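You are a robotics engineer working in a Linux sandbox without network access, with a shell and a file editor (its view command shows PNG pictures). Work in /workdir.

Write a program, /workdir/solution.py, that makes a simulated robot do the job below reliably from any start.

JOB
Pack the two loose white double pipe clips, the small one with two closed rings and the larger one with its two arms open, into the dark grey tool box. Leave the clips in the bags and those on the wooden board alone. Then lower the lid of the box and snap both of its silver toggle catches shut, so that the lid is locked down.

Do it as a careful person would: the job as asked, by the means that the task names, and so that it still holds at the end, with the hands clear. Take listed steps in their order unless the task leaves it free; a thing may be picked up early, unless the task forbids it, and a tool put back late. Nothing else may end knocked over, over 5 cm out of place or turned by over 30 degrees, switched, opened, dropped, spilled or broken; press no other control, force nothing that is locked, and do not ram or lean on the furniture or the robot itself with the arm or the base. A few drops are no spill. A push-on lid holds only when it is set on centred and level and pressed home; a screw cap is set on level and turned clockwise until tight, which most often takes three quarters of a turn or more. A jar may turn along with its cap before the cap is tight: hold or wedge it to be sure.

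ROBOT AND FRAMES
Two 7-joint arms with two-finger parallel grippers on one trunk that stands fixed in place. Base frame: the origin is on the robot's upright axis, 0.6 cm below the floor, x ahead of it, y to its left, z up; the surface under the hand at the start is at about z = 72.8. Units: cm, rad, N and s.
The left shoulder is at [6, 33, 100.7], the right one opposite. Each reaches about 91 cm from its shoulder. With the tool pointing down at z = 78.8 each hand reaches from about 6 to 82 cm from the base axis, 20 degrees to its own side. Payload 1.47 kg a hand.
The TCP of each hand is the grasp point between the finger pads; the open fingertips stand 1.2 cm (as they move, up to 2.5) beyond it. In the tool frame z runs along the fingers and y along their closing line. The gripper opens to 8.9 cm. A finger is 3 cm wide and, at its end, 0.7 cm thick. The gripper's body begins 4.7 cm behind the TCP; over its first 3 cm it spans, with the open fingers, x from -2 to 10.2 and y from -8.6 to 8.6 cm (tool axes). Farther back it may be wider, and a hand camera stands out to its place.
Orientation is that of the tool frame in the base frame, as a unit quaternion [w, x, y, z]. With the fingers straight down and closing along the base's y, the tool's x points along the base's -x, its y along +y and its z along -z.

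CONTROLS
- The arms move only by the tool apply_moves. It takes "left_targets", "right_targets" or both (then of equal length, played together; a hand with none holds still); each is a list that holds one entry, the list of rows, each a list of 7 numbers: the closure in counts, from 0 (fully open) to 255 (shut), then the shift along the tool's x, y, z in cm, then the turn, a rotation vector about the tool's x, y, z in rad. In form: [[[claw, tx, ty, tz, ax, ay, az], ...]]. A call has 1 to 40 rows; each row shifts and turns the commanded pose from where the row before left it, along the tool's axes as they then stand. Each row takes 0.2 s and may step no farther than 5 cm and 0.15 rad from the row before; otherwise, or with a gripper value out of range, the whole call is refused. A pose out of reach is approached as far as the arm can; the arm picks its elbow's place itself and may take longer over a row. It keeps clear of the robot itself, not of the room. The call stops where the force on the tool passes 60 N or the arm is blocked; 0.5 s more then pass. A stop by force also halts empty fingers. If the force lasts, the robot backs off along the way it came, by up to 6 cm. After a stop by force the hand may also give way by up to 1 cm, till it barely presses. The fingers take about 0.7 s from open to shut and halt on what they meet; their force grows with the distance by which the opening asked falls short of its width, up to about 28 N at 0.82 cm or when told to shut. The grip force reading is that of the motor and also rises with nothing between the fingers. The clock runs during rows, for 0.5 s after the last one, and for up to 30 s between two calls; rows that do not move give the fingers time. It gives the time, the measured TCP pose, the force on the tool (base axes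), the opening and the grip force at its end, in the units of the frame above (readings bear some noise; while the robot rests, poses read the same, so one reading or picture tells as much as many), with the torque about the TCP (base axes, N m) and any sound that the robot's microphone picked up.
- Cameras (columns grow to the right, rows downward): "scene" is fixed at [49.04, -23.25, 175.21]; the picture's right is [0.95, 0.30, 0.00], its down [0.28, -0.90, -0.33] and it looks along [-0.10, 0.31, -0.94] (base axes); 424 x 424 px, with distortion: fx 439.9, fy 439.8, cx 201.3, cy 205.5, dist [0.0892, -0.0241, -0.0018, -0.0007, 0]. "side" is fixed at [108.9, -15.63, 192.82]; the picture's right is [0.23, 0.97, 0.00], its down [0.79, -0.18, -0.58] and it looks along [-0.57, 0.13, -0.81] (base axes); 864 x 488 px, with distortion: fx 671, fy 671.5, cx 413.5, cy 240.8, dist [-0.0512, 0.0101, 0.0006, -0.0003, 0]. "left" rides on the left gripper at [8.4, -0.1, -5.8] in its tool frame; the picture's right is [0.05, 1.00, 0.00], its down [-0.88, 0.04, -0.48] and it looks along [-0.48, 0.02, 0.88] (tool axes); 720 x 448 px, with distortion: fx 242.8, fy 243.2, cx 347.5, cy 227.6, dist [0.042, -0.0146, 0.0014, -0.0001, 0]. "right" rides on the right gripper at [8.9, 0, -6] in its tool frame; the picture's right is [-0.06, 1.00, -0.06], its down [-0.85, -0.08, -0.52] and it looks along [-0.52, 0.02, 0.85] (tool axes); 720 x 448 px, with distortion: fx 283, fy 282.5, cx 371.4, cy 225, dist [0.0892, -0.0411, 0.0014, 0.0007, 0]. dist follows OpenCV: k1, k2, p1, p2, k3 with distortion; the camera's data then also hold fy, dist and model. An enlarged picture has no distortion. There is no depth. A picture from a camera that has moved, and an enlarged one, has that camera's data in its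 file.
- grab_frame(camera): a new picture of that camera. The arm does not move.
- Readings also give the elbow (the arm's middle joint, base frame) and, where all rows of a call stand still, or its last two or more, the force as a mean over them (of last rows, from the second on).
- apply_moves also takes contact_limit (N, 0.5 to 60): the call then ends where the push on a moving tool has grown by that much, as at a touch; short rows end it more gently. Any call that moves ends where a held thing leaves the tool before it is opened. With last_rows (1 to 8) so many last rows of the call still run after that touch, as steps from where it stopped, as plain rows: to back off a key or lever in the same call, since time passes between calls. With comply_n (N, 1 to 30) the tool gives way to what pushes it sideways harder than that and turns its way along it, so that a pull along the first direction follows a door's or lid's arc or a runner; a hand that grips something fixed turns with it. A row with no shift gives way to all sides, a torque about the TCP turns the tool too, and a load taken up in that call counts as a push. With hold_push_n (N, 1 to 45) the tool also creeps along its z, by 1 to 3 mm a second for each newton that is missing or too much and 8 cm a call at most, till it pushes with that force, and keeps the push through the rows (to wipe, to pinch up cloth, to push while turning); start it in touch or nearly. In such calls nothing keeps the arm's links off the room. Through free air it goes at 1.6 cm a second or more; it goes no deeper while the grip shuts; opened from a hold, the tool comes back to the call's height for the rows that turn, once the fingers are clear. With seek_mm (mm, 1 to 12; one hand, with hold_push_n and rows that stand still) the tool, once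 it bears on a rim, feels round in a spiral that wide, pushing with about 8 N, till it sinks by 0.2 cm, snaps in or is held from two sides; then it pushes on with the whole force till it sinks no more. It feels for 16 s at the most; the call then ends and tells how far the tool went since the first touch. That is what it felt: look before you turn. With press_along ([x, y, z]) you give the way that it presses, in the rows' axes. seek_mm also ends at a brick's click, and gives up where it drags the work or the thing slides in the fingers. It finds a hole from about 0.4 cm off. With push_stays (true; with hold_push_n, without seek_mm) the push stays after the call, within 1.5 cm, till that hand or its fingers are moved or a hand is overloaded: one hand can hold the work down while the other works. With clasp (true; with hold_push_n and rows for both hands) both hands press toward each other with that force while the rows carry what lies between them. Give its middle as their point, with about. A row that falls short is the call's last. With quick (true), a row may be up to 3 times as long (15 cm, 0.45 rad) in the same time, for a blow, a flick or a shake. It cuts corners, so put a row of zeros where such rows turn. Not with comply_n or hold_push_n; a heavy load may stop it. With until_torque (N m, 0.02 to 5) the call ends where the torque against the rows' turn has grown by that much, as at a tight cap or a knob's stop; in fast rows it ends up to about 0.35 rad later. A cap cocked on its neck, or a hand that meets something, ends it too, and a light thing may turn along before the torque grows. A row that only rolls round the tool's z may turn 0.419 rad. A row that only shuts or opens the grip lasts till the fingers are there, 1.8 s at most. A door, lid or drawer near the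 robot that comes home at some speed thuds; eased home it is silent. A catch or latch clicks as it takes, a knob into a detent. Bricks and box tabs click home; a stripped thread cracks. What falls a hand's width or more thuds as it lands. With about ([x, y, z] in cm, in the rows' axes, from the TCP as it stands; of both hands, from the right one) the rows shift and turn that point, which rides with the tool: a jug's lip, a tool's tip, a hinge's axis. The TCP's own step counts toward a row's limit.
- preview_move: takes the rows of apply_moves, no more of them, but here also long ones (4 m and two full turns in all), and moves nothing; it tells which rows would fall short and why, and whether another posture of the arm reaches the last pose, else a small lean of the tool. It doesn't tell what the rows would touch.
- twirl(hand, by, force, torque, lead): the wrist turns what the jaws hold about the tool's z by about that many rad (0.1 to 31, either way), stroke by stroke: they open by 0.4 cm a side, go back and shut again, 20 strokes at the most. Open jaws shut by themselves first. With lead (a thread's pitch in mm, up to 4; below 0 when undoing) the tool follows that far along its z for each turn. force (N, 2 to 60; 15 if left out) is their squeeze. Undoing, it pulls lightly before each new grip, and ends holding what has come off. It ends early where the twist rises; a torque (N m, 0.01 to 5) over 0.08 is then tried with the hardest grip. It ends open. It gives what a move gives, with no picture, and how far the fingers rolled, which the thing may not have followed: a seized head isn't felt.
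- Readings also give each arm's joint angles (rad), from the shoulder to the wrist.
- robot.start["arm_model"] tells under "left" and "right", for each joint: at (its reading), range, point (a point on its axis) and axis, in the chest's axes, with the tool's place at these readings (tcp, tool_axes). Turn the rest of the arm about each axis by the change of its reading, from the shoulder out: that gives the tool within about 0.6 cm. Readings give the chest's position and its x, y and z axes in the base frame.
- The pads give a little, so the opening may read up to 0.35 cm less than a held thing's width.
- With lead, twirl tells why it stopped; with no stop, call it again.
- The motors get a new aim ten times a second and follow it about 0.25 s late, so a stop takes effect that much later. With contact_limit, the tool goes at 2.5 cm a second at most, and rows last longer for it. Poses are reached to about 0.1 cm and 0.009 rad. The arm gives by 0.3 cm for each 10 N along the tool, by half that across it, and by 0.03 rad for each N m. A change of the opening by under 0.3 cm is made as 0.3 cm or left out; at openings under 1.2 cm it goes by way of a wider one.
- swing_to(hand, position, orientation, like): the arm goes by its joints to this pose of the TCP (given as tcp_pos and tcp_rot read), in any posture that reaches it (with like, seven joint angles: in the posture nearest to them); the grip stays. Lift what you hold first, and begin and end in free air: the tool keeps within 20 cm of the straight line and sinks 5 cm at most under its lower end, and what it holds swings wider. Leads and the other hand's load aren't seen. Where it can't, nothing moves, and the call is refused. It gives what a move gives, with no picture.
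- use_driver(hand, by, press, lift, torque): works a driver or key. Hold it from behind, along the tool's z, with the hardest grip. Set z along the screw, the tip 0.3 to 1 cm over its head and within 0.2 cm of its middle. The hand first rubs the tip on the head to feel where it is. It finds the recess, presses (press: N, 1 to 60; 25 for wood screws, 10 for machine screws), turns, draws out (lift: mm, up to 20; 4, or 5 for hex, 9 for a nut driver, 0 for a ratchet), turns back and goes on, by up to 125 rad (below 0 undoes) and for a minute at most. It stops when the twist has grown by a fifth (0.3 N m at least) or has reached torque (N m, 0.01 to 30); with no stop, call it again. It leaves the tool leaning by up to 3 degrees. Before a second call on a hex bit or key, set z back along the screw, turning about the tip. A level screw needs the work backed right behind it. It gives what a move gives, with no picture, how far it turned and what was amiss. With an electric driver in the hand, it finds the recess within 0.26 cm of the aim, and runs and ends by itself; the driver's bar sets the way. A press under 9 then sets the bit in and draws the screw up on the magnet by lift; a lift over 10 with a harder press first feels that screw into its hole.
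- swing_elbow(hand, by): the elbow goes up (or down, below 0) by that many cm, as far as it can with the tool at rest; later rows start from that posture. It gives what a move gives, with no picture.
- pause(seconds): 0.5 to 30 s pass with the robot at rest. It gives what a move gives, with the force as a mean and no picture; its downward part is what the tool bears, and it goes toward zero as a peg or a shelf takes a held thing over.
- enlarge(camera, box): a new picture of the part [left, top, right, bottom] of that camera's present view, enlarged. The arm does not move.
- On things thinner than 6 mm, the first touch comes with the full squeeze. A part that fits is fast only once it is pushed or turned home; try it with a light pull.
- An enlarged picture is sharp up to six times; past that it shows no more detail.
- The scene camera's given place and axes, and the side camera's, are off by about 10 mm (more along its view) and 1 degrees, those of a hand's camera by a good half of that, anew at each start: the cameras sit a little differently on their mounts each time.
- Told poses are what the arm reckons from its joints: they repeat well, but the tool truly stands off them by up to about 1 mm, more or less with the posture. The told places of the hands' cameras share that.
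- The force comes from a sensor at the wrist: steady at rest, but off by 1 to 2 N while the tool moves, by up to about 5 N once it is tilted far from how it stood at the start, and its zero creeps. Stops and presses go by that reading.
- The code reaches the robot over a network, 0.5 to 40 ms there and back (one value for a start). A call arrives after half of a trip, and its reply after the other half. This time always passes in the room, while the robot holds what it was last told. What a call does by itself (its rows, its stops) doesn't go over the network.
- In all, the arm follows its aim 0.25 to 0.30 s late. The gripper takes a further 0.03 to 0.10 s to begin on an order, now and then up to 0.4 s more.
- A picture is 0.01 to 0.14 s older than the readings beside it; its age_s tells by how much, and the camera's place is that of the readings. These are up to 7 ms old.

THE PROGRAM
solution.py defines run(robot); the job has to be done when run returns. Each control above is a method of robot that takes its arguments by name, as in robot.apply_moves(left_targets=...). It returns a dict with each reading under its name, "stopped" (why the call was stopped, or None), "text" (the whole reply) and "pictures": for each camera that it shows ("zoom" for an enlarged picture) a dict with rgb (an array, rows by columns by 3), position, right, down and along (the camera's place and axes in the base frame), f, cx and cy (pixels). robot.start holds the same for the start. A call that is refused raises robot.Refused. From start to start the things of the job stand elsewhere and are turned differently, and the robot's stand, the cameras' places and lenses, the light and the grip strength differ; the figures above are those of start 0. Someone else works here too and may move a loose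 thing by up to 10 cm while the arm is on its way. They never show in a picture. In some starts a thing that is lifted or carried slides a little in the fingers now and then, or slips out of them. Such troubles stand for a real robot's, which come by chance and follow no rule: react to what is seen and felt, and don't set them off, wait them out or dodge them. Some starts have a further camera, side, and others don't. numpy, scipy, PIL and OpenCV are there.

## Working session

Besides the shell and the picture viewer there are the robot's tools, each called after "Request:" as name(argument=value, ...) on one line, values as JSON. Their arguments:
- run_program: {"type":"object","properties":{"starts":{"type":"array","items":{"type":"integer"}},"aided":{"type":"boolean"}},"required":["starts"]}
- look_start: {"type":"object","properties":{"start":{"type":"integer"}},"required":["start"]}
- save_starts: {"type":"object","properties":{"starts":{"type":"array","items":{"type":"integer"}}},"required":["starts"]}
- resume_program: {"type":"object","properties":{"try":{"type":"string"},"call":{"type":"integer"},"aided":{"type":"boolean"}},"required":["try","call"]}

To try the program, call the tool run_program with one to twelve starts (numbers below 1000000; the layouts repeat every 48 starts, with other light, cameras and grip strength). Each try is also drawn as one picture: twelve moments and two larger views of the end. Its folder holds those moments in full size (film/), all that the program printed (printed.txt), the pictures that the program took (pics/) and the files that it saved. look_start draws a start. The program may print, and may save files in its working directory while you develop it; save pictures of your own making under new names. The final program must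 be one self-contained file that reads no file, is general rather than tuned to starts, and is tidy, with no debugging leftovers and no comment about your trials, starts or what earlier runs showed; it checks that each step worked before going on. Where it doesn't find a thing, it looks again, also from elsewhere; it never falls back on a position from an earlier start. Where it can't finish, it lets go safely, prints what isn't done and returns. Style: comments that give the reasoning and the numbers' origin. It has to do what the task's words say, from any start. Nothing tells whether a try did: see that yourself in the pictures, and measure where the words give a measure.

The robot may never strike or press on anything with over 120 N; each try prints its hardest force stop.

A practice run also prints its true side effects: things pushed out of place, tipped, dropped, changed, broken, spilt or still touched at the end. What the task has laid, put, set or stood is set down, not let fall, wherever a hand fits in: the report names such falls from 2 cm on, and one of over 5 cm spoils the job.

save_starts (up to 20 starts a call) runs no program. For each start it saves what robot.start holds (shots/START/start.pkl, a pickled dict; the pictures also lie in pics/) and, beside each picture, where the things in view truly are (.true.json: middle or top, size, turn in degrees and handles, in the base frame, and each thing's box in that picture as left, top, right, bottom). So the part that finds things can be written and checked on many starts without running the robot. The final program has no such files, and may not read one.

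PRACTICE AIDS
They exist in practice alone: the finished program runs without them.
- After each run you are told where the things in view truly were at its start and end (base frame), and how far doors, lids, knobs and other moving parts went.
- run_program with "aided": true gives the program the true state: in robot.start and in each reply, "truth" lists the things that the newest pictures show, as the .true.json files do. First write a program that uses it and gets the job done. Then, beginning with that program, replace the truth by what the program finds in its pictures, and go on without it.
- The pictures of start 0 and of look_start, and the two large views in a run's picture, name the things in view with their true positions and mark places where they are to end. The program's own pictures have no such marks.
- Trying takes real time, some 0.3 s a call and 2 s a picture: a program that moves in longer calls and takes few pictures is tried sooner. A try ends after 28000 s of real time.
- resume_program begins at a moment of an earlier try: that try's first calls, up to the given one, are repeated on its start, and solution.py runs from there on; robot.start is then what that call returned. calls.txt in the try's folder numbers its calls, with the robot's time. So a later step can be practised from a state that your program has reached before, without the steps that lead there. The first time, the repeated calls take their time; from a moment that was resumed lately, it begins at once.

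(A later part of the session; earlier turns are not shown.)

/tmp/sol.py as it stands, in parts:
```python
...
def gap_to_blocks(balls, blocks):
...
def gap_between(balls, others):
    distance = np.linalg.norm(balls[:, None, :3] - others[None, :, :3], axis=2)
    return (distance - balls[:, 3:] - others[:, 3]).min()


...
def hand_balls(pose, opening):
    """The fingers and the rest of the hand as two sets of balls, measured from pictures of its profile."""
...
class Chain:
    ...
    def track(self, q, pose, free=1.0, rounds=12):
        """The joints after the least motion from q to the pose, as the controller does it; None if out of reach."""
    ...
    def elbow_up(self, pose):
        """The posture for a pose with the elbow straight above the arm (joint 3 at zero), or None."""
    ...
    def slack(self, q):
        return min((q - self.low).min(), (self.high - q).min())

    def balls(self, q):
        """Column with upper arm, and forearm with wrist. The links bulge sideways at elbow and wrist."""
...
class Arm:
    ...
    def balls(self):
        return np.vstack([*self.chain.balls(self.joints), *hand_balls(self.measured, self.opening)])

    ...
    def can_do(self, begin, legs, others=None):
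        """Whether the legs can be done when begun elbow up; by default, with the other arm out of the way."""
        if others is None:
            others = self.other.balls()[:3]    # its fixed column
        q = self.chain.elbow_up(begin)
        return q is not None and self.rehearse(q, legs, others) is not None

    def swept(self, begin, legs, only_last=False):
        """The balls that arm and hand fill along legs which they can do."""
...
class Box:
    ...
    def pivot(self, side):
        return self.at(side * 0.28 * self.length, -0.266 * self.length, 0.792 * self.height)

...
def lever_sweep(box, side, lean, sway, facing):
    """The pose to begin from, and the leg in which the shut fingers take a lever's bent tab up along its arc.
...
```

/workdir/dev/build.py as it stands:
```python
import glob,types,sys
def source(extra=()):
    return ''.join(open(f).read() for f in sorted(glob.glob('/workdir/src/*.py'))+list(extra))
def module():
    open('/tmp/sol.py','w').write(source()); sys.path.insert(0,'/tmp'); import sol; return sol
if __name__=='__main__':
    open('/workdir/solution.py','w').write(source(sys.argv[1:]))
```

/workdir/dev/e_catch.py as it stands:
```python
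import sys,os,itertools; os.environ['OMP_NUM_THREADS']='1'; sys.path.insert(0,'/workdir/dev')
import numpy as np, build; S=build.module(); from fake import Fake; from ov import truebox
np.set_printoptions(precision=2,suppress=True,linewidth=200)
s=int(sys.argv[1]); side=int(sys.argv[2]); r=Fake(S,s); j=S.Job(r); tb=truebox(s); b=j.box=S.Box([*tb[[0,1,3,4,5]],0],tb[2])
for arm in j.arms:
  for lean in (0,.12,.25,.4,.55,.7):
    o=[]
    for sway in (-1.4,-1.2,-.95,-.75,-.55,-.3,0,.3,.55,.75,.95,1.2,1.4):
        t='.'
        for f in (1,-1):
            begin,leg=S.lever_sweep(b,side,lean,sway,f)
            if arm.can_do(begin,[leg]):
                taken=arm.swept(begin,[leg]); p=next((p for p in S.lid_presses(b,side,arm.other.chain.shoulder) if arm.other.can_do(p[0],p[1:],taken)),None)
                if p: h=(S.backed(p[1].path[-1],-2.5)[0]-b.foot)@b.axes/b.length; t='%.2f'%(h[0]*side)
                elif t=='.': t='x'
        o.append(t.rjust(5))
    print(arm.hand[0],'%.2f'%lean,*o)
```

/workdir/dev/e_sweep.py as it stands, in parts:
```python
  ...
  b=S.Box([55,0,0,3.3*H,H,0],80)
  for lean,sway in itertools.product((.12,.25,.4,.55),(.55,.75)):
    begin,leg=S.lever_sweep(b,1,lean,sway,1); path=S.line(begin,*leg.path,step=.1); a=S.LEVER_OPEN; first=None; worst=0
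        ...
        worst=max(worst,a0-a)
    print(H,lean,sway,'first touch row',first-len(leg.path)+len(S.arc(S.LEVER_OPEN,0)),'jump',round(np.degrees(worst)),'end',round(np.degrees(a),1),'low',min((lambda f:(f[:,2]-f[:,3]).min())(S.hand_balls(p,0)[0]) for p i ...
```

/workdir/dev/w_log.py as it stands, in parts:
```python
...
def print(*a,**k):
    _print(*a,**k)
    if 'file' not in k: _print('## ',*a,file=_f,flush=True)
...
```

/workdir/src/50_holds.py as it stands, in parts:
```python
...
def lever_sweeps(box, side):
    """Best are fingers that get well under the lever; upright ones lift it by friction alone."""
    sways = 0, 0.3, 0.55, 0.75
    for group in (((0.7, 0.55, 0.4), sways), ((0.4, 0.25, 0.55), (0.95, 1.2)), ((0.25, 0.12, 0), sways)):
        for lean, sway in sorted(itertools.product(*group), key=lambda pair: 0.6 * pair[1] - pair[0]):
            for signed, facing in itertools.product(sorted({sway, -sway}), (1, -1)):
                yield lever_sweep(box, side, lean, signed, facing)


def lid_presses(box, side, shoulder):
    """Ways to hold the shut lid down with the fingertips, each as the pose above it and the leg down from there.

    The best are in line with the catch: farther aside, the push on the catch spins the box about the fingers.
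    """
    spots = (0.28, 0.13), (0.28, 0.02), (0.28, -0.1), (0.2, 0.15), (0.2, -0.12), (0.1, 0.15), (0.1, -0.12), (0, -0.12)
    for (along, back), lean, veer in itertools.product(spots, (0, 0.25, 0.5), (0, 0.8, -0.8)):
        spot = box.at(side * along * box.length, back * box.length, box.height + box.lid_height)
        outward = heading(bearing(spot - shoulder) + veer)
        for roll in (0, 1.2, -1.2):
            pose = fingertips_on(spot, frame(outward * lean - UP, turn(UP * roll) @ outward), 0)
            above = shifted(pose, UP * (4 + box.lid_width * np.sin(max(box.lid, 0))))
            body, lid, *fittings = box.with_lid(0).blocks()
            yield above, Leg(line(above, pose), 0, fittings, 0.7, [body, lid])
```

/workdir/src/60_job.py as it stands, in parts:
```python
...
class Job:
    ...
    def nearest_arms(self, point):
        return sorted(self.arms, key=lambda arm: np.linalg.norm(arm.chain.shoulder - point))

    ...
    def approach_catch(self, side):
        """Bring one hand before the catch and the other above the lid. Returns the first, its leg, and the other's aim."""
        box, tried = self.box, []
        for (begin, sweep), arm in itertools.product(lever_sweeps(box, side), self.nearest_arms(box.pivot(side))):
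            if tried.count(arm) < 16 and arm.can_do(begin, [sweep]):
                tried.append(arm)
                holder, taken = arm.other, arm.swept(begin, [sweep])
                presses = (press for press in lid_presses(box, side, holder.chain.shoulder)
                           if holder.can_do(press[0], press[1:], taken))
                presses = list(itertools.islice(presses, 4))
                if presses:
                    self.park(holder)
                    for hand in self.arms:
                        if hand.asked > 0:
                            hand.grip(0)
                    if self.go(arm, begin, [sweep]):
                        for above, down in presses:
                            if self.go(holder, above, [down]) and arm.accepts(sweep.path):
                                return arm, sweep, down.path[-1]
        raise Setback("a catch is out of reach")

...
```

```bash
cd /workdir && python3 - <<'E'
import sys; sys.path.insert(0,'dev'); from ed import sub, between
sub('src/50_holds.py',
'''def lid_presses(box, side, shoulder):
''','''def lid_presses(box, side, shoulder, makeshift):
''',
'''spins the box about the fingers.
    """
    spots = (0.28, 0.13), (0.28, 0.02), (0.28, -0.1), (0.2, 0.15), (0.2, -0.12), (0.1, 0.15), (0.1, -0.12), (0, -0.12)
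    for (along, back), lean, veer in itertools.product(spots, (0, 0.25, 0.5), (0, 0.8, -0.8)):
''','''spins the box about the fingers.
    Such spots, and a hand that leans far over for more reach, are makeshifts.
    """
    spots, leans = [(0.28, 0.13), (0.28, 0.02), (0.28, -0.1), (0.2, 0.15), (0.2, -0.12)], [0, 0.25, 0.5]
    if makeshift:
        spots += [(0.1, 0.15), (0.1, -0.12), (0, -0.12)]
        leans += [0.75, 1.0]
    for (along, back), lean, veer in itertools.product(spots, leans, (0, 0.8, -0.8)):
''')
sub('src/60_job.py',
'''        for (begin, sweep), arm in itertools.product(lever_sweeps(box, side), self.nearest_arms(box.pivot(side))):
            if tried.count(arm) < 16 and arm.can_do(begin, [sweep]):
                tried.append(arm)
                holder, taken = arm.other, arm.swept(begin, [sweep])
                presses = (press for press in lid_presses(box, side, holder.chain.shoulder)
''','''        options = itertools.product((False, True), lever_sweeps(box, side), self.nearest_arms(box.pivot(side)))
        for makeshift, (begin, sweep), arm in options:
            if tried.count((makeshift, arm)) < 16 and arm.can_do(begin, [sweep]):
                tried.append((makeshift, arm))
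                holder, taken = arm.other, arm.swept(begin, [sweep])
                presses = (press for press in lid_presses(box, side, holder.chain.shoulder, makeshift)
''')
sub('dev/e_catch.py','arm.other.chain.shoulder)','arm.other.chain.shoulder,True)')
E
python3 dev/e_catch.py 14427 -1 | head -4; python3 dev/e_catch.py 19 -1; for k in 1 2 3; do timeout 170 python3 dev/e_plan.py -k -s$k 20035 20043; done
```

```text
l 0.00     .     .     .     .     .  0.10     . -0.00     .     .     .     .     .
l 0.12     .  0.20     .  0.20  0.20     .     .     .     .     .     .     .     .
l 0.25     .     .  0.20  0.20     .     .     .     .     .     .     x     .     .
l 0.40     .     .  0.20     .     .     .     .     .     .     .     .     .     .
l 0.00     .     .     .     .     .     .     .     .     .     .     .     .     .
l 0.12     .     .     .     .     .     .     .     .     .     .     .     .     .
l 0.25     .     .     .     .     .     .     .     .     .     .     .     .     .
l 0.40     .     .     .     .     .     .     .     .     .     .     .     .     .
l 0.55     .     .     .     .     .     .     .     .     .     .     .     .     .
l 0.70     .     .     .     .     .     .     .     .     .     .     .     .     .
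r 0.00     .     .     .     .     .     .     .  0.28  0.28     .     .     .     .
r 0.12     .     .     .     .     .     .     .  0.28  0.28     .     .     .     .
r 0.25     .     .     .     .     .     .     .     .  0.28     .     .     .     .
r 0.40     .     .     .     .     .     .     .     .     .     .     .     .     .
r 0.55     .     .     .     .     .     .     .     .     .     .     .     .     .
r 0.70     .     .     .     .     .     .     .     .     .     .     .     .     .
20035 [53. 30.] 2 r-clamp(-1.0,0.0,-1.0) r(0.6,0.0)h0.28,0.1,0.0 r(0.4,-0.6)h0.28,0.1,0.0 T93 cpu1
20043 [55. 40.] 17 l-pinch(1.0,0.6,1.0,0.95) r-clamp(-1.0,0.25,-1.0) r(0.6,0.0)h0.28,0.1,0.0 r(0.2,-0.7)h0.28,0.1,0.2 T123 cpu6
20035 [46. 30.] 19 l-clamp(1.0,0.0,1.0) r(0.6,0.0)h0.28,0.1,0.0 !!a catch is out of reach T80 cpu4
20043 [52. 40.] 7 l-pinch(1.0,0.6,1.0,0.95) r-clamp(-1.0,0.0,-1.0) r(0.4,-0.0)h0.28,0.1,0.5 l(0.5,0.6)h0.10,-0.1,0.8 T134 cpu9
20035 [50. 28.] 20 l-clamp(1.0,0.0,1.0) l(0.6,0.0)h0.28,0.1,0.2 r(0.6,-0.5)h0.28,0.1,0.0 T103 cpu2
20043 [54. 34.] 5 l-pinch(1.0,0.6,1.0,0.95) r-clamp(-1.0,0.0,-1.0) r(0.6,-0.0)h0.28,0.1,0.2 r(0.4,-0.5)h0.28,0.0,0.5 T109 cpu2
```

```bash
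cd /workdir && cat > /tmp/a.py <<'E'
exec(open('/workdir/dev/e_catch.py').read().split('for arm in j.arms')[0])
print(b.values,b.table)
for arm,opts in ((j.right,itertools.product((.25,.4,.55),(.55,.75,.95,1.2),(1,-1))),(j.left,itertools.product((0,.25),(-.95,-.55,0,.55,.95),(1,-1)))):
  O=arm.other.balls()[:3]
  for lean,sway,f in opts:
    begin,leg=S.lever_sweep(b,side,lean,sway,f); q=arm.chain.elbow_up(begin); g=[]
    if q is None: continue
    for p in leg.path:
        q=arm.chain.track(q,p)
        if q is None: break
        U,F=arm.chain.balls(q); fi,bo=S.hand_balls(p,0); out=np.vstack([F,bo,fi])
        g.append((S.gap_between(np.vstack([U,out]),O),S.gap_between(bo,U),S.gap_to_blocks(out,S.TRUNK),S.gap_to_blocks(np.vstack([F,bo]),leg.touched),S.gap_to_blocks(np.vstack([F,bo]),leg.blocks),S.gap_to_blocks(fi,leg.blocks),arm.chain.slack(q)))
    print(arm.hand[0],lean,sway,f,len(g)==len(leg.path),np.min(g,0).round(1) if g else '')
E
python3 /tmp/a.py 19 -1
```

```text
[49.3  27.9   0.18 38.45 10.9   0.  ] 70.9
r 0.25 0.55 1 True [ 6.3 32.7 10.7 -1.6  5.4  2.9  0.9]
r 0.25 0.55 -1 True [ 3.  32.7  6.3  2.1  5.4  2.9  0.8]
r 0.25 0.75 1 True [ 2.6 31.1 10.6 -2.7  4.2  3.1  0.8]
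r 0.25 0.75 -1 True [ 2.6 31.1  5.8  1.9  4.2  3.1 -0.2]
r 0.25 0.95 1 True [ 8.4 31.6  8.3 -4.2  1.1  1.5  0.5]
r 0.25 0.95 -1 True [ 5.  31.6  3.3  0.5  1.1  1.5  0.5]
r 0.25 1.2 1 True [11.6 33.   7.4 -4.1 -0.2  2.1  0.3]
r 0.25 1.2 -1 True [ 5.3 33.   2.6 -0.  -0.2  2.1  0.3]
r 0.4 0.55 1 True [ 4.7 32.3  9.7 -0.7  5.   2.6  0.9]
r 0.4 0.55 -1 True [ 2.1 32.3  4.5  2.6  5.   2.6  0.9]
r 0.4 0.75 -1 True [ 2.1 27.5  4.2  2.3  3.8  2.9  0.7]
r 0.4 0.95 1 True [ 9.2 27.9  4.3 -3.2  0.9  1.4  0.7]
r 0.4 0.95 -1 True [ 3.3 27.9  1.9  2.2  0.9  1.4  0.7]
r 0.55 0.55 1 True [ 2.1 32.4  8.1  0.6  4.5  2.3  0.4]
r 0.55 0.55 -1 True [ 1.1 32.4  2.7  2.7  4.5  2.3  0.8]
r 0.55 0.75 -1 True [ 1.1 31.   2.6  2.5  3.4  2.7  0.8]
r 0.55 0.95 1 True [ 6.3 31.   5.  -2.   0.6  1.2  0.1]
r 0.55 0.95 -1 True [ 2.  31.   0.6  2.7  0.6  1.2  0.1]
l 0 -0.95 1 True [49.  12.5  8.5 -2.9  1.2  1.6  0.1]
l 0 -0.95 -1 True [49.   6.3  4.6 -0.7  1.2  1.6  0.1]
l 0 0.95 1 True [39.8 14.1 11.1 -4.6  1.2  1.6  0.2]
l 0 0.95 -1 True [39.8  8.1  5.9 -1.9  1.2  1.6  0.2]
l 0.25 0.95 1 True [36.8 11.   8.3 -4.2  1.1  1.5  0.1]
l 0.25 0.95 -1 True [36.8  5.   3.3  0.5  1.1  1.5  0.1]
```

```bash
cd /workdir && python3 - <<'E'
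import sys; sys.path.insert(0,'dev'); from ed import sub, between
sub('src/50_holds.py',
'''    sways = 0, 0.3, 0.55, 0.75
    for group in (((0.7, 0.55, 0.4), sways), ((0.4, 0.25, 0.55), (0.95, 1.2)), ((0.25, 0.12, 0), sways)):
''','''    frontal, sideways = (0, 0.3, 0.55, 0.75), (0.85, 0.95, 1.07, 1.2)
    for group in (((0.7, 0.55, 0.4), frontal), ((0.55, 0.4, 0.32, 0.25), sideways), ((0.25, 0.12, 0), frontal)):
''')
E
sed -i 's/itertools.product((.12,.25,.4,.55),(.55,.75))/itertools.product((.25,.55),(.85,))/; s/S.arc(S.LEVER_OPEN,0/S.arc(S.LEVER_OPEN+.2,0/' dev/e_sweep.py; python3 dev/e_sweep.py | cut -c1-60; python3 dev/e_plan.py -k 19 20035; for k in 2 4 5 6 7 8 9 10; do timeout 170 python3 dev/e_plan.py -k -s$k 20035 20043 14423 20050| sed 's/[lr]-\(clamp\|pinch\)([^)]*)//g; s/ T[0-9]* cpu.*//; s/h0.28//g' | paste -sd'|'; done
```

```text
10.7 0.25 0.85 first touch row 3 jump 1 end 0.1 low 4.099999
10.7 0.55 0.85 first touch row 4 jump 1 end 0.6 low 3.799999
14.3 0.25 0.85 first touch row 3 jump 1 end -0.2 low 6.40000
14.3 0.55 0.85 first touch row 4 jump 1 end 0.1 low 6.200000
19 [49. 28.] 10 r-clamp(-1.0,0.0,-1.0) r(0.6,0.0)h0.28,0.1,0.0 r(0.3,-0.7)h0.28,0.1,0.0 T95 cpu3
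20035 [49. 28.] 10 r-clamp(-1.0,0.0,-1.0) r(0.6,0.0)h0.28,0.1,0.0 r(0.3,-0.7)h0.28,0.1,0.0 T95 cpu3
20035 [46. 30.] 19  r(0.6,0.0),0.1,0.0 r(0.3,-0.8),0.1,0.0|20043 [52. 40.] 7   r(0.4,-0.0),0.1,0.5 r(0.4,-0.7),0.1,0.0|14423 [41. 15.] 7  r(0.6,0.0),0.1,0.0 l(0.5,-0.6),0.1,0.2|20050 [50.  2.] 167  r(0.3,0.7),0.1,0.0 r(0.4,0.3),0.1,0.0
20035 [50. 24.] 2  r(0.6,-0.0),0.1,0.0 r(0.5,-0.6),0.1,0.0|20043 [53. 35.] 26  l(0.6,0.0),-0.1,0.5 r(0.5,-0.3),0.0,0.5|14423 [39. 10.] 3  r(0.4,0.0),0.1,0.0 l(0.4,-0.6),0.1,0.2|20050 [49.  1.] 186  l(0.4,-0.5),0.1,0.0 l(0.3,-0.8),0.1,0.0
20035 [48. 30.] 4  r(0.6,0.0),0.1,0.0 l(0.3,0.7)h0.20,-0.1,0.5|20043 [51. 36.] 21   r(0.6,-0.0),0.1,0.0 r(0.4,-0.7),0.1,0.0|14423 [43. 14.] -3  l(0.5,-0.0),0.1,0.0 l(0.4,-0.7),0.1,0.2|20050 [53.  4.] 179  l(0.0,0.0)h0.20,0.1,0.5 r(0.2,0.8),0.1,0.0
20035 [51. 27.] 11  r(0.6,0.0),0.1,0.0 r(0.4,-0.5),0.1,0.0|20043 [56. 37.] 15   r(0.6,0.0),0.1,0.0 r(0.4,-0.6),0.1,0.0|14423 [40. 14.] -5  l(0.6,-0.2),0.1,0.0 !!a catch is out of reach|20050 [49.  1.] 178  l(0.3,-0.7),0.1,0.0 r(0.3,0.7),0.1,0.0
20035 [50. 28.] 5  r(0.6,0.0),0.1,0.0 r(0.4,-0.6),0.1,0.0|20043 [55. 34.] 16   r(0.6,0.0),0.1,0.0 r(0.4,-0.3),0.0,0.2|14423 [42. 14.] 10  r(0.6,0.0),0.1,0.0 r(0.5,-0.3),0.1,0.0|20050 [53.  1.] 176  l(-0.0,-0.3),0.1,0.5 r(0.2,0.7),0.1,0.0
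20035 [48. 26.] -1  r(0.6,0.0),0.1,0.0 l(0.3,0.7),-0.1,0.5|20043 [57. 37.] 23 !!the lid is out of reach r(0.6,-0.0),0.1,0.0 r(0.5,-0.3),0.0,0.2|14423 [39. 14.] -12  l(0.5,-0.3),0.1,0.0 !!a catch is out of reach|20050 [46.  3.] 181  l(0.4,-0.5),0.1,0.0 r(0.4,0.7),0.1,0.0
20035 [52. 25.] 2  r(0.6,0.0),0.1,0.0 r(0.5,-0.6),0.1,0.0|20043 [57. 37.] 18   r(0.6,0.0),0.1,0.0 r(0.5,-0.4),0.1,0.2|14423 [41. 16.] 11  r(0.6,0.0),0.1,0.0 l(0.4,-0.6),0.1,0.5|20050 [49.  2.] 169  r(0.3,0.7),0.1,0.0 r(0.4,0.3),0.1,0.0
20035 [50. 29.] 7  r(0.6,0.0),0.1,0.0 l(0.3,0.8),-0.1,0.5|20043 [55. 39.] 26 !!the lid is out of reach r(0.6,-0.0),0.1,0.0 r(0.6,-0.5),0.1,0.0|14423 [41. 12.] 10  r(0.6,0.0),0.1,0.0 r(0.6,-0.2),0.1,0.0|20050 [54.  6.] 186  l(0.2,-0.7),0.1,0.0 !!a catch is out of reach
```

```bash
cd /workdir && python3 dev/build.py dev/w_log.py
```

```text
(no output)
```

Request:
run_program(starts=[14423,14427,20035,20020,20023,20039], aided=true)

```text
start 14423: the program ran to its end; ended at 257 s after 140 calls; force stops 0; side effects: none; picture: runs/032_start14423/film.png
truly, at the start (base frame, cm): small double pipe clip middle [34.2, -18.4, 79.8], turned 100.0 degrees; tool box top [39.4, 12.6, 79.4], turned -90.0 degrees; large double pipe clip middle [37.0, -34.2, 79.9], turned 164.0 degrees; tool box lid middle [57.5, 12.6, 101.8], turned to 105.0 degrees (shut 0.0, open 105.0); left tool box catch middle [25.6, 24.3, 89.1], turned to 80.0 degrees (shut 0.0, open 80.0); right tool box catch middle [25.5, 1.1, 89.1], turned to 80.0 degrees (shut 0.0, open 80.0)
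truly, at the end (base frame, cm): small double pipe clip middle [39.5, 2.6, 80.2], turned -119.0 degrees; tool box top [39.7, 12.4, 79.4], turned -90.0 degrees; large double pipe clip middle [37.2, 12.5, 80.3], turned -29.0 degrees; tool box lid middle [39.3, 12.4, 96.2], turned to -0.0 degrees (shut 0.0, open 105.0); left tool box catch middle [28.1, 24.0, 92.0], turned to 0.0 degrees (shut 0.0, open 80.0); right tool box catch middle [28.2, 0.8, 92.0], turned to 0.0 degrees (shut 0.0, open 80.0)
truly, parts that move: tool box lid turns from 0 (shut) to 105 (open) degrees: 105 at the start, -0 to 105 on the way, -0 at the end; left tool box catch turns from 0 (shut) to 80 (open) degrees: 80 at the start, -0 to 80 on the way, 0 at the end; right tool box catch turns from 0 (shut) to 80 (open) degrees: 80 at the start, 0 to 80 on the way, 0 at the end; front left small clip lid turns from 0 (shut) to 150 (open) degrees: -0 at the start, -0 to -0 on the way, -0 at the end; front right small clip lid turns from 0 (shut) to 150 (open) degrees: -0 at the start, -0 to -0 on the way, -0 at the end; large clip jaw turns from -5 (shut) to 20 (open) degrees: -5 at the start, -5 to -5 on the way, -5 at the end; large clip jaw turns from -5 (shut) to 20 (open) degrees: -5 at the start, -5 to -5 on the way, -5 at the end; large loose clip left lid turns from 0 (shut) to 150 (open) degrees: 97 at the start, 97 to 97 on the way, 97 at the end
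Both clips are in the box, the lid is down and both catches have clicked shut.

start 14427: the program ran to its end; ended at 253 s after 163 calls; force stops 0; side effects: none; picture: runs/032_start14427/film.png
truly, at the start (base frame, cm): small double pipe clip middle [49.0, -22.7, 78.7], turned 51.0 degrees; tool box top [53.4, 37.4, 78.4], turned -76.0 degrees; large double pipe clip middle [71.5, -25.9, 78.8], turned 80.0 degrees; tool box lid middle [70.6, 41.8, 100.1], turned to 105.0 degrees (shut 0.0, open 105.0); left tool box catch middle [37.3, 45.2, 87.5], turned to 80.0 degrees (shut 0.0, open 80.0); right tool box catch middle [43.1, 22.9, 87.5], turned to 80.0 degrees (shut 0.0, open 80.0)
truly, at the end (base frame, cm): small double pipe clip middle [58.6, 29.0, 79.1], turned 71.0 degrees; tool box top [53.3, 37.8, 78.4], turned -75.0 degrees; large double pipe clip middle [54.9, 28.5, 79.2], turned 74.0 degrees; tool box lid middle [52.9, 37.7, 94.2], turned to -0.0 degrees (shut 0.0, open 105.0); left tool box catch middle [39.3, 46.0, 90.2], turned to 0.0 degrees (shut 0.0, open 80.0); right tool box catch middle [45.1, 23.8, 90.2], turned to 0.0 degrees (shut 0.0, open 80.0); tool box middle [53.3, 37.8, 84.0], turned -75.0 degrees
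truly, parts that move: tool box lid turns from 0 (shut) to 105 (open) degrees: 105 at the start, -0 to 105 on the way, -0 at the end; left tool box catch turns from 0 (shut) to 80 (open) degrees: 80 at the start, 0 to 80 on the way, 0 at the end; right tool box catch turns from 0 (shut) to 80 (open) degrees: 80 at the start, 0 to 80 on the way, 0 at the end; small clip jaw turns from -5 (shut) to 20 (open) degrees: -5 at the start, -5 to -5 on the way, -5 at the end; small loose clip left lid turns from 0 (shut) to 150 (open) degrees: -0 at the start, -0 to -0 on the way, -0 at the end; small loose clip right lid turns from 0 (shut) to 150 (open) degrees: -0 at the start, -0 to -0 on the way, -0 at the end; large loose clip left lid turns from 0 (shut) to 150 (open) degrees: 97 at the start, 97 to 97 on the way, 97 at the end; large loose clip right lid turns from 0 (shut) to 150 (open) degrees: 70 at the start, 70 to 70 on the way, 70 at the end
Both clips are in the box, the lid is down and both catches have clicked shut.

start 20035: the program ran to its end; ended at 228 s after 137 calls; force stops 0; side effects: none; picture: runs/032_start20035/film.png
truly, at the start (base frame, cm): small double pipe clip middle [58.9, -17.2, 71.5], turned -109.0 degrees; tool box top [49.3, 27.9, 71.2], turned -80.0 degrees; large double pipe clip middle [46.6, -31.5, 71.6], turned 64.0 degrees; tool box lid middle [65.5, 30.8, 91.2], turned to 105.0 degrees (shut 0.0, open 105.0); left tool box catch middle [34.9, 36.3, 79.4], turned to 80.0 degrees (shut 0.0, open 80.0); right tool box catch middle [38.7, 15.1, 79.4], turned to 80.0 degrees (shut 0.0, open 80.0)
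truly, at the end (base frame, cm): small double pipe clip middle [50.5, 19.0, 71.9], turned -110.0 degrees; tool box top [49.3, 27.7, 71.2], turned -80.0 degrees; large double pipe clip middle [44.9, 29.4, 71.9], turned -170.0 degrees; tool box lid middle [48.8, 27.7, 85.4], turned to -0.0 degrees (shut 0.0, open 105.0); left tool box catch middle [36.8, 36.5, 81.9], turned to 0.0 degrees (shut 0.0, open 80.0); right tool box catch middle [40.5, 15.3, 81.9], turned to 0.0 degrees (shut 0.0, open 80.0)
truly, parts that move: tool box lid turns from 0 (shut) to 105 (open) degrees: 105 at the start, -0 to 105 on the way, -0 at the end; left tool box catch turns from 0 (shut) to 80 (open) degrees: 80 at the start, 0 to 80 on the way, 0 at the end; right tool box catch turns from 0 (shut) to 80 (open) degrees: 80 at the start, -0 to 80 on the way, 0 at the end; small clip jaw turns from -5 (shut) to 20 (open) degrees: -5 at the start, -5 to -5 on the way, -5 at the end; small loose clip left lid turns from 0 (shut) to 150 (open) degrees: -0 at the start, -0 to -0 on the way, -0 at the end; small loose clip right lid turns from 0 (shut) to 150 (open) degrees: -0 at the start, -0 to -0 on the way, -0 at the end; large loose clip left lid turns from 0 (shut) to 150 (open) degrees: 97 at the start, 96.6 to 97.7 on the way, 97.7 at the end; large clip jaw turns from -5 (shut) to 20 (open) degrees: -5 at the start, -5 to -5 on the way, -5 at the end
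Both clips are in the box, the lid is down and both catches have clicked shut.

start 20020: the program ran to its end; ended at 247 s after 145 calls; force stops 0; side effects: none; picture: runs/032_start20020/film.png
truly, at the start (base frame, cm): small double pipe clip middle [38.3, -43.0, 79.9], turned -144.0 degrees; tool box top [48.6, 12.6, 79.5], turned -95.0 degrees; large double pipe clip middle [43.6, -21.8, 79.9], turned 167.0 degrees; tool box lid middle [66.5, 11.0, 101.4], turned to 105.0 degrees (shut 0.0, open 105.0); left tool box catch middle [35.9, 25.4, 88.6], turned to 80.0 degrees (shut 0.0, open 80.0); right tool box catch middle [33.8, 2.1, 88.6], turned to 80.0 degrees (shut 0.0, open 80.0)
truly, at the end (base frame, cm): small double pipe clip middle [48.6, 1.7, 80.3], turned 56.0 degrees; tool box top [49.0, 12.2, 79.5], turned -95.0 degrees; large double pipe clip middle [46.6, 12.3, 80.3], turned -34.0 degrees; tool box lid middle [48.6, 12.2, 95.3], turned to -0.0 degrees (shut 0.0, open 105.0); left tool box catch middle [38.3, 24.8, 91.4], turned to 0.0 degrees (shut 0.0, open 80.0); right tool box catch middle [36.5, 1.5, 91.4], turned to 0.0 degrees (shut 0.0, open 80.0)
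truly, parts that move: tool box lid turns from 0 (shut) to 105 (open) degrees: 105 at the start, -0 to 105 on the way, -0 at the end; left tool box catch turns from 0 (shut) to 80 (open) degrees: 80 at the start, 0 to 80 on the way, 0 at the end; right tool box catch turns from 0 (shut) to 80 (open) degrees: 80 at the start, 0 to 80 on the way, 0 at the end; small clip jaw turns from -5 (shut) to 20 (open) degrees: -5 at the start, -5 to -5 on the way, -5 at the end; small loose clip left lid turns from 0 (shut) to 150 (open) degrees: -0 at the start, -0 to -0 on the way, -0 at the end; large loose clip left lid turns from 0 (shut) to 150 (open) degrees: 97 at the start, 97 to 97 on the way, 97 at the end; large loose clip right lid turns from 0 (shut) to 150 (open) degrees: 70 at the start, 70 to 70 on the way, 70 at the end; small loose clip right lid turns from 0 (shut) to 150 (open) degrees: -0 at the start, -0 to -0 on the way, -0 at the end
Both clips are in the box, the lid is down and both catches have clicked shut.

start 20023: the program ran to its end; ended at 237 s after 137 calls; force stops 0; side effects: none; picture: runs/032_start20023/film.png
truly, at the start (base frame, cm): small double pipe clip middle [46.7, -33.6, 72.6], turned -91.0 degrees; tool box top [50.2, -5.7, 72.3], turned 66.0 degrees; large double pipe clip middle [61.9, -42.7, 72.7], turned -74.0 degrees; tool box lid middle [35.7, 0.6, 92.1], turned to 105.0 degrees (shut 0.0, open 105.0); left tool box catch middle [57.2, -19.7, 81.0], turned to 80.0 degrees (shut 0.0, open 80.0); right tool box catch middle [65.2, -1.3, 81.0], turned to 80.0 degrees (shut 0.0, open 80.0)
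truly, at the end (base frame, cm): small double pipe clip middle [47.4, -13.5, 73.0], turned 97.0 degrees; tool box top [50.4, -5.8, 72.3], turned 67.0 degrees; large double pipe clip middle [50.0, -3.2, 73.1], turned 97.0 degrees; tool box lid middle [50.8, -6.0, 87.3], turned to -0.0 degrees (shut 0.0, open 105.0); left tool box catch middle [55.6, -19.0, 83.6], turned to 0.0 degrees (shut 0.0, open 80.0); right tool box catch middle [63.6, -0.6, 83.6], turned to 0.0 degrees (shut 0.0, open 80.0)
truly, parts that move: tool box lid turns from 0 (shut) to 105 (open) degrees: 105 at the start, -0 to 105 on the way, -0 at the end; left tool box catch turns from 0 (shut) to 80 (open) degrees: 80 at the start, -0 to 80 on the way, 0 at the end; right tool box catch turns from 0 (shut) to 80 (open) degrees: 80 at the start, -0 to 80 on the way, 0 at the end; small clip jaw turns from -5 (shut) to 20 (open) degrees: -5 at the start, -5 to -5 on the way, -5 at the end; small loose clip right lid turns from 0 (shut) to 150 (open) degrees: -0 at the start, -0 to -0 on the way, -0 at the end; small loose clip left lid turns from 0 (shut) to 150 (open) degrees: -0 at the start, -0 to -0 on the way, -0 at the end; large clip jaw turns from -5 (shut) to 20 (open) degrees: -5 at the start, -5 to -5 on the way, -5 at the end; large push-fit coupler collet slides from 0 (shut) to 1 (open) mm: -0 at the start, -0 to -0 on the way, -0 at the end
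Both clips are in the box, the lid is down and both catches have clicked shut.

start 20039: the program ran to its end; ended at 242 s after 147 calls; force stops 0; side effects: none; picture: runs/032_start20039/film.png
truly, at the start (base frame, cm): small double pipe clip middle [44.2, -18.1, 79.8], turned 100.0 degrees; tool box top [49.4, 12.9, 79.5], turned -90.0 degrees; large double pipe clip middle [47.0, -34.0, 79.8], turned 164.0 degrees; tool box lid middle [68.7, 12.8, 103.3], turned to 105.0 degrees (shut 0.0, open 105.0); left tool box catch middle [34.7, 25.4, 89.7], turned to 80.0 degrees (shut 0.0, open 80.0); right tool box catch middle [34.6, 0.5, 89.7], turned to 80.0 degrees (shut 0.0, open 80.0)
truly, at the end (base frame, cm): small double pipe clip middle [46.7, -1.3, 80.2], turned -120.0 degrees; tool box top [49.9, 12.7, 79.5], turned -90.0 degrees; large double pipe clip middle [47.1, 9.8, 80.3], turned -30.0 degrees; tool box lid middle [49.4, 12.7, 97.1], turned to -0.0 degrees (shut 0.0, open 105.0); left tool box catch middle [37.4, 25.1, 92.7], turned to 0.0 degrees (shut 0.0, open 80.0); right tool box catch middle [37.5, 0.2, 92.7], turned to 0.0 degrees (shut 0.0, open 80.0)
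truly, parts that move: tool box lid turns from 0 (shut) to 105 (open) degrees: 105 at the start, -0 to 105 on the way, -0 at the end; left tool box catch turns from 0 (shut) to 80 (open) degrees: 80 at the start, 0 to 80 on the way, 0 at the end; right tool box catch turns from 0 (shut) to 80 (open) degrees: 80 at the start, 0 to 80 on the way, 0 at the end; small loose clip left lid turns from 0 (shut) to 150 (open) degrees: -0 at the start, -0 to -0 on the way, -0 at the end; small clip jaw turns from -5 (shut) to 20 (open) degrees: -5 at the start, -5 to -5 on the way, -5 at the end; small loose clip right lid turns from 0 (shut) to 150 (open) degrees: -0 at the start, -0 to -0 on the way, -0 at the end; large loose clip right lid turns from 0 (shut) to 150 (open) degrees: 70 at the start, 70 to 70 on the way, 70 at the end; large clip jaw turns from -5 (shut) to 20 (open) degrees: -5 at the start, -5 to -5 on the way, -5 at the end
Both clips are in the box, the lid is down and both catches have clicked shut.
```

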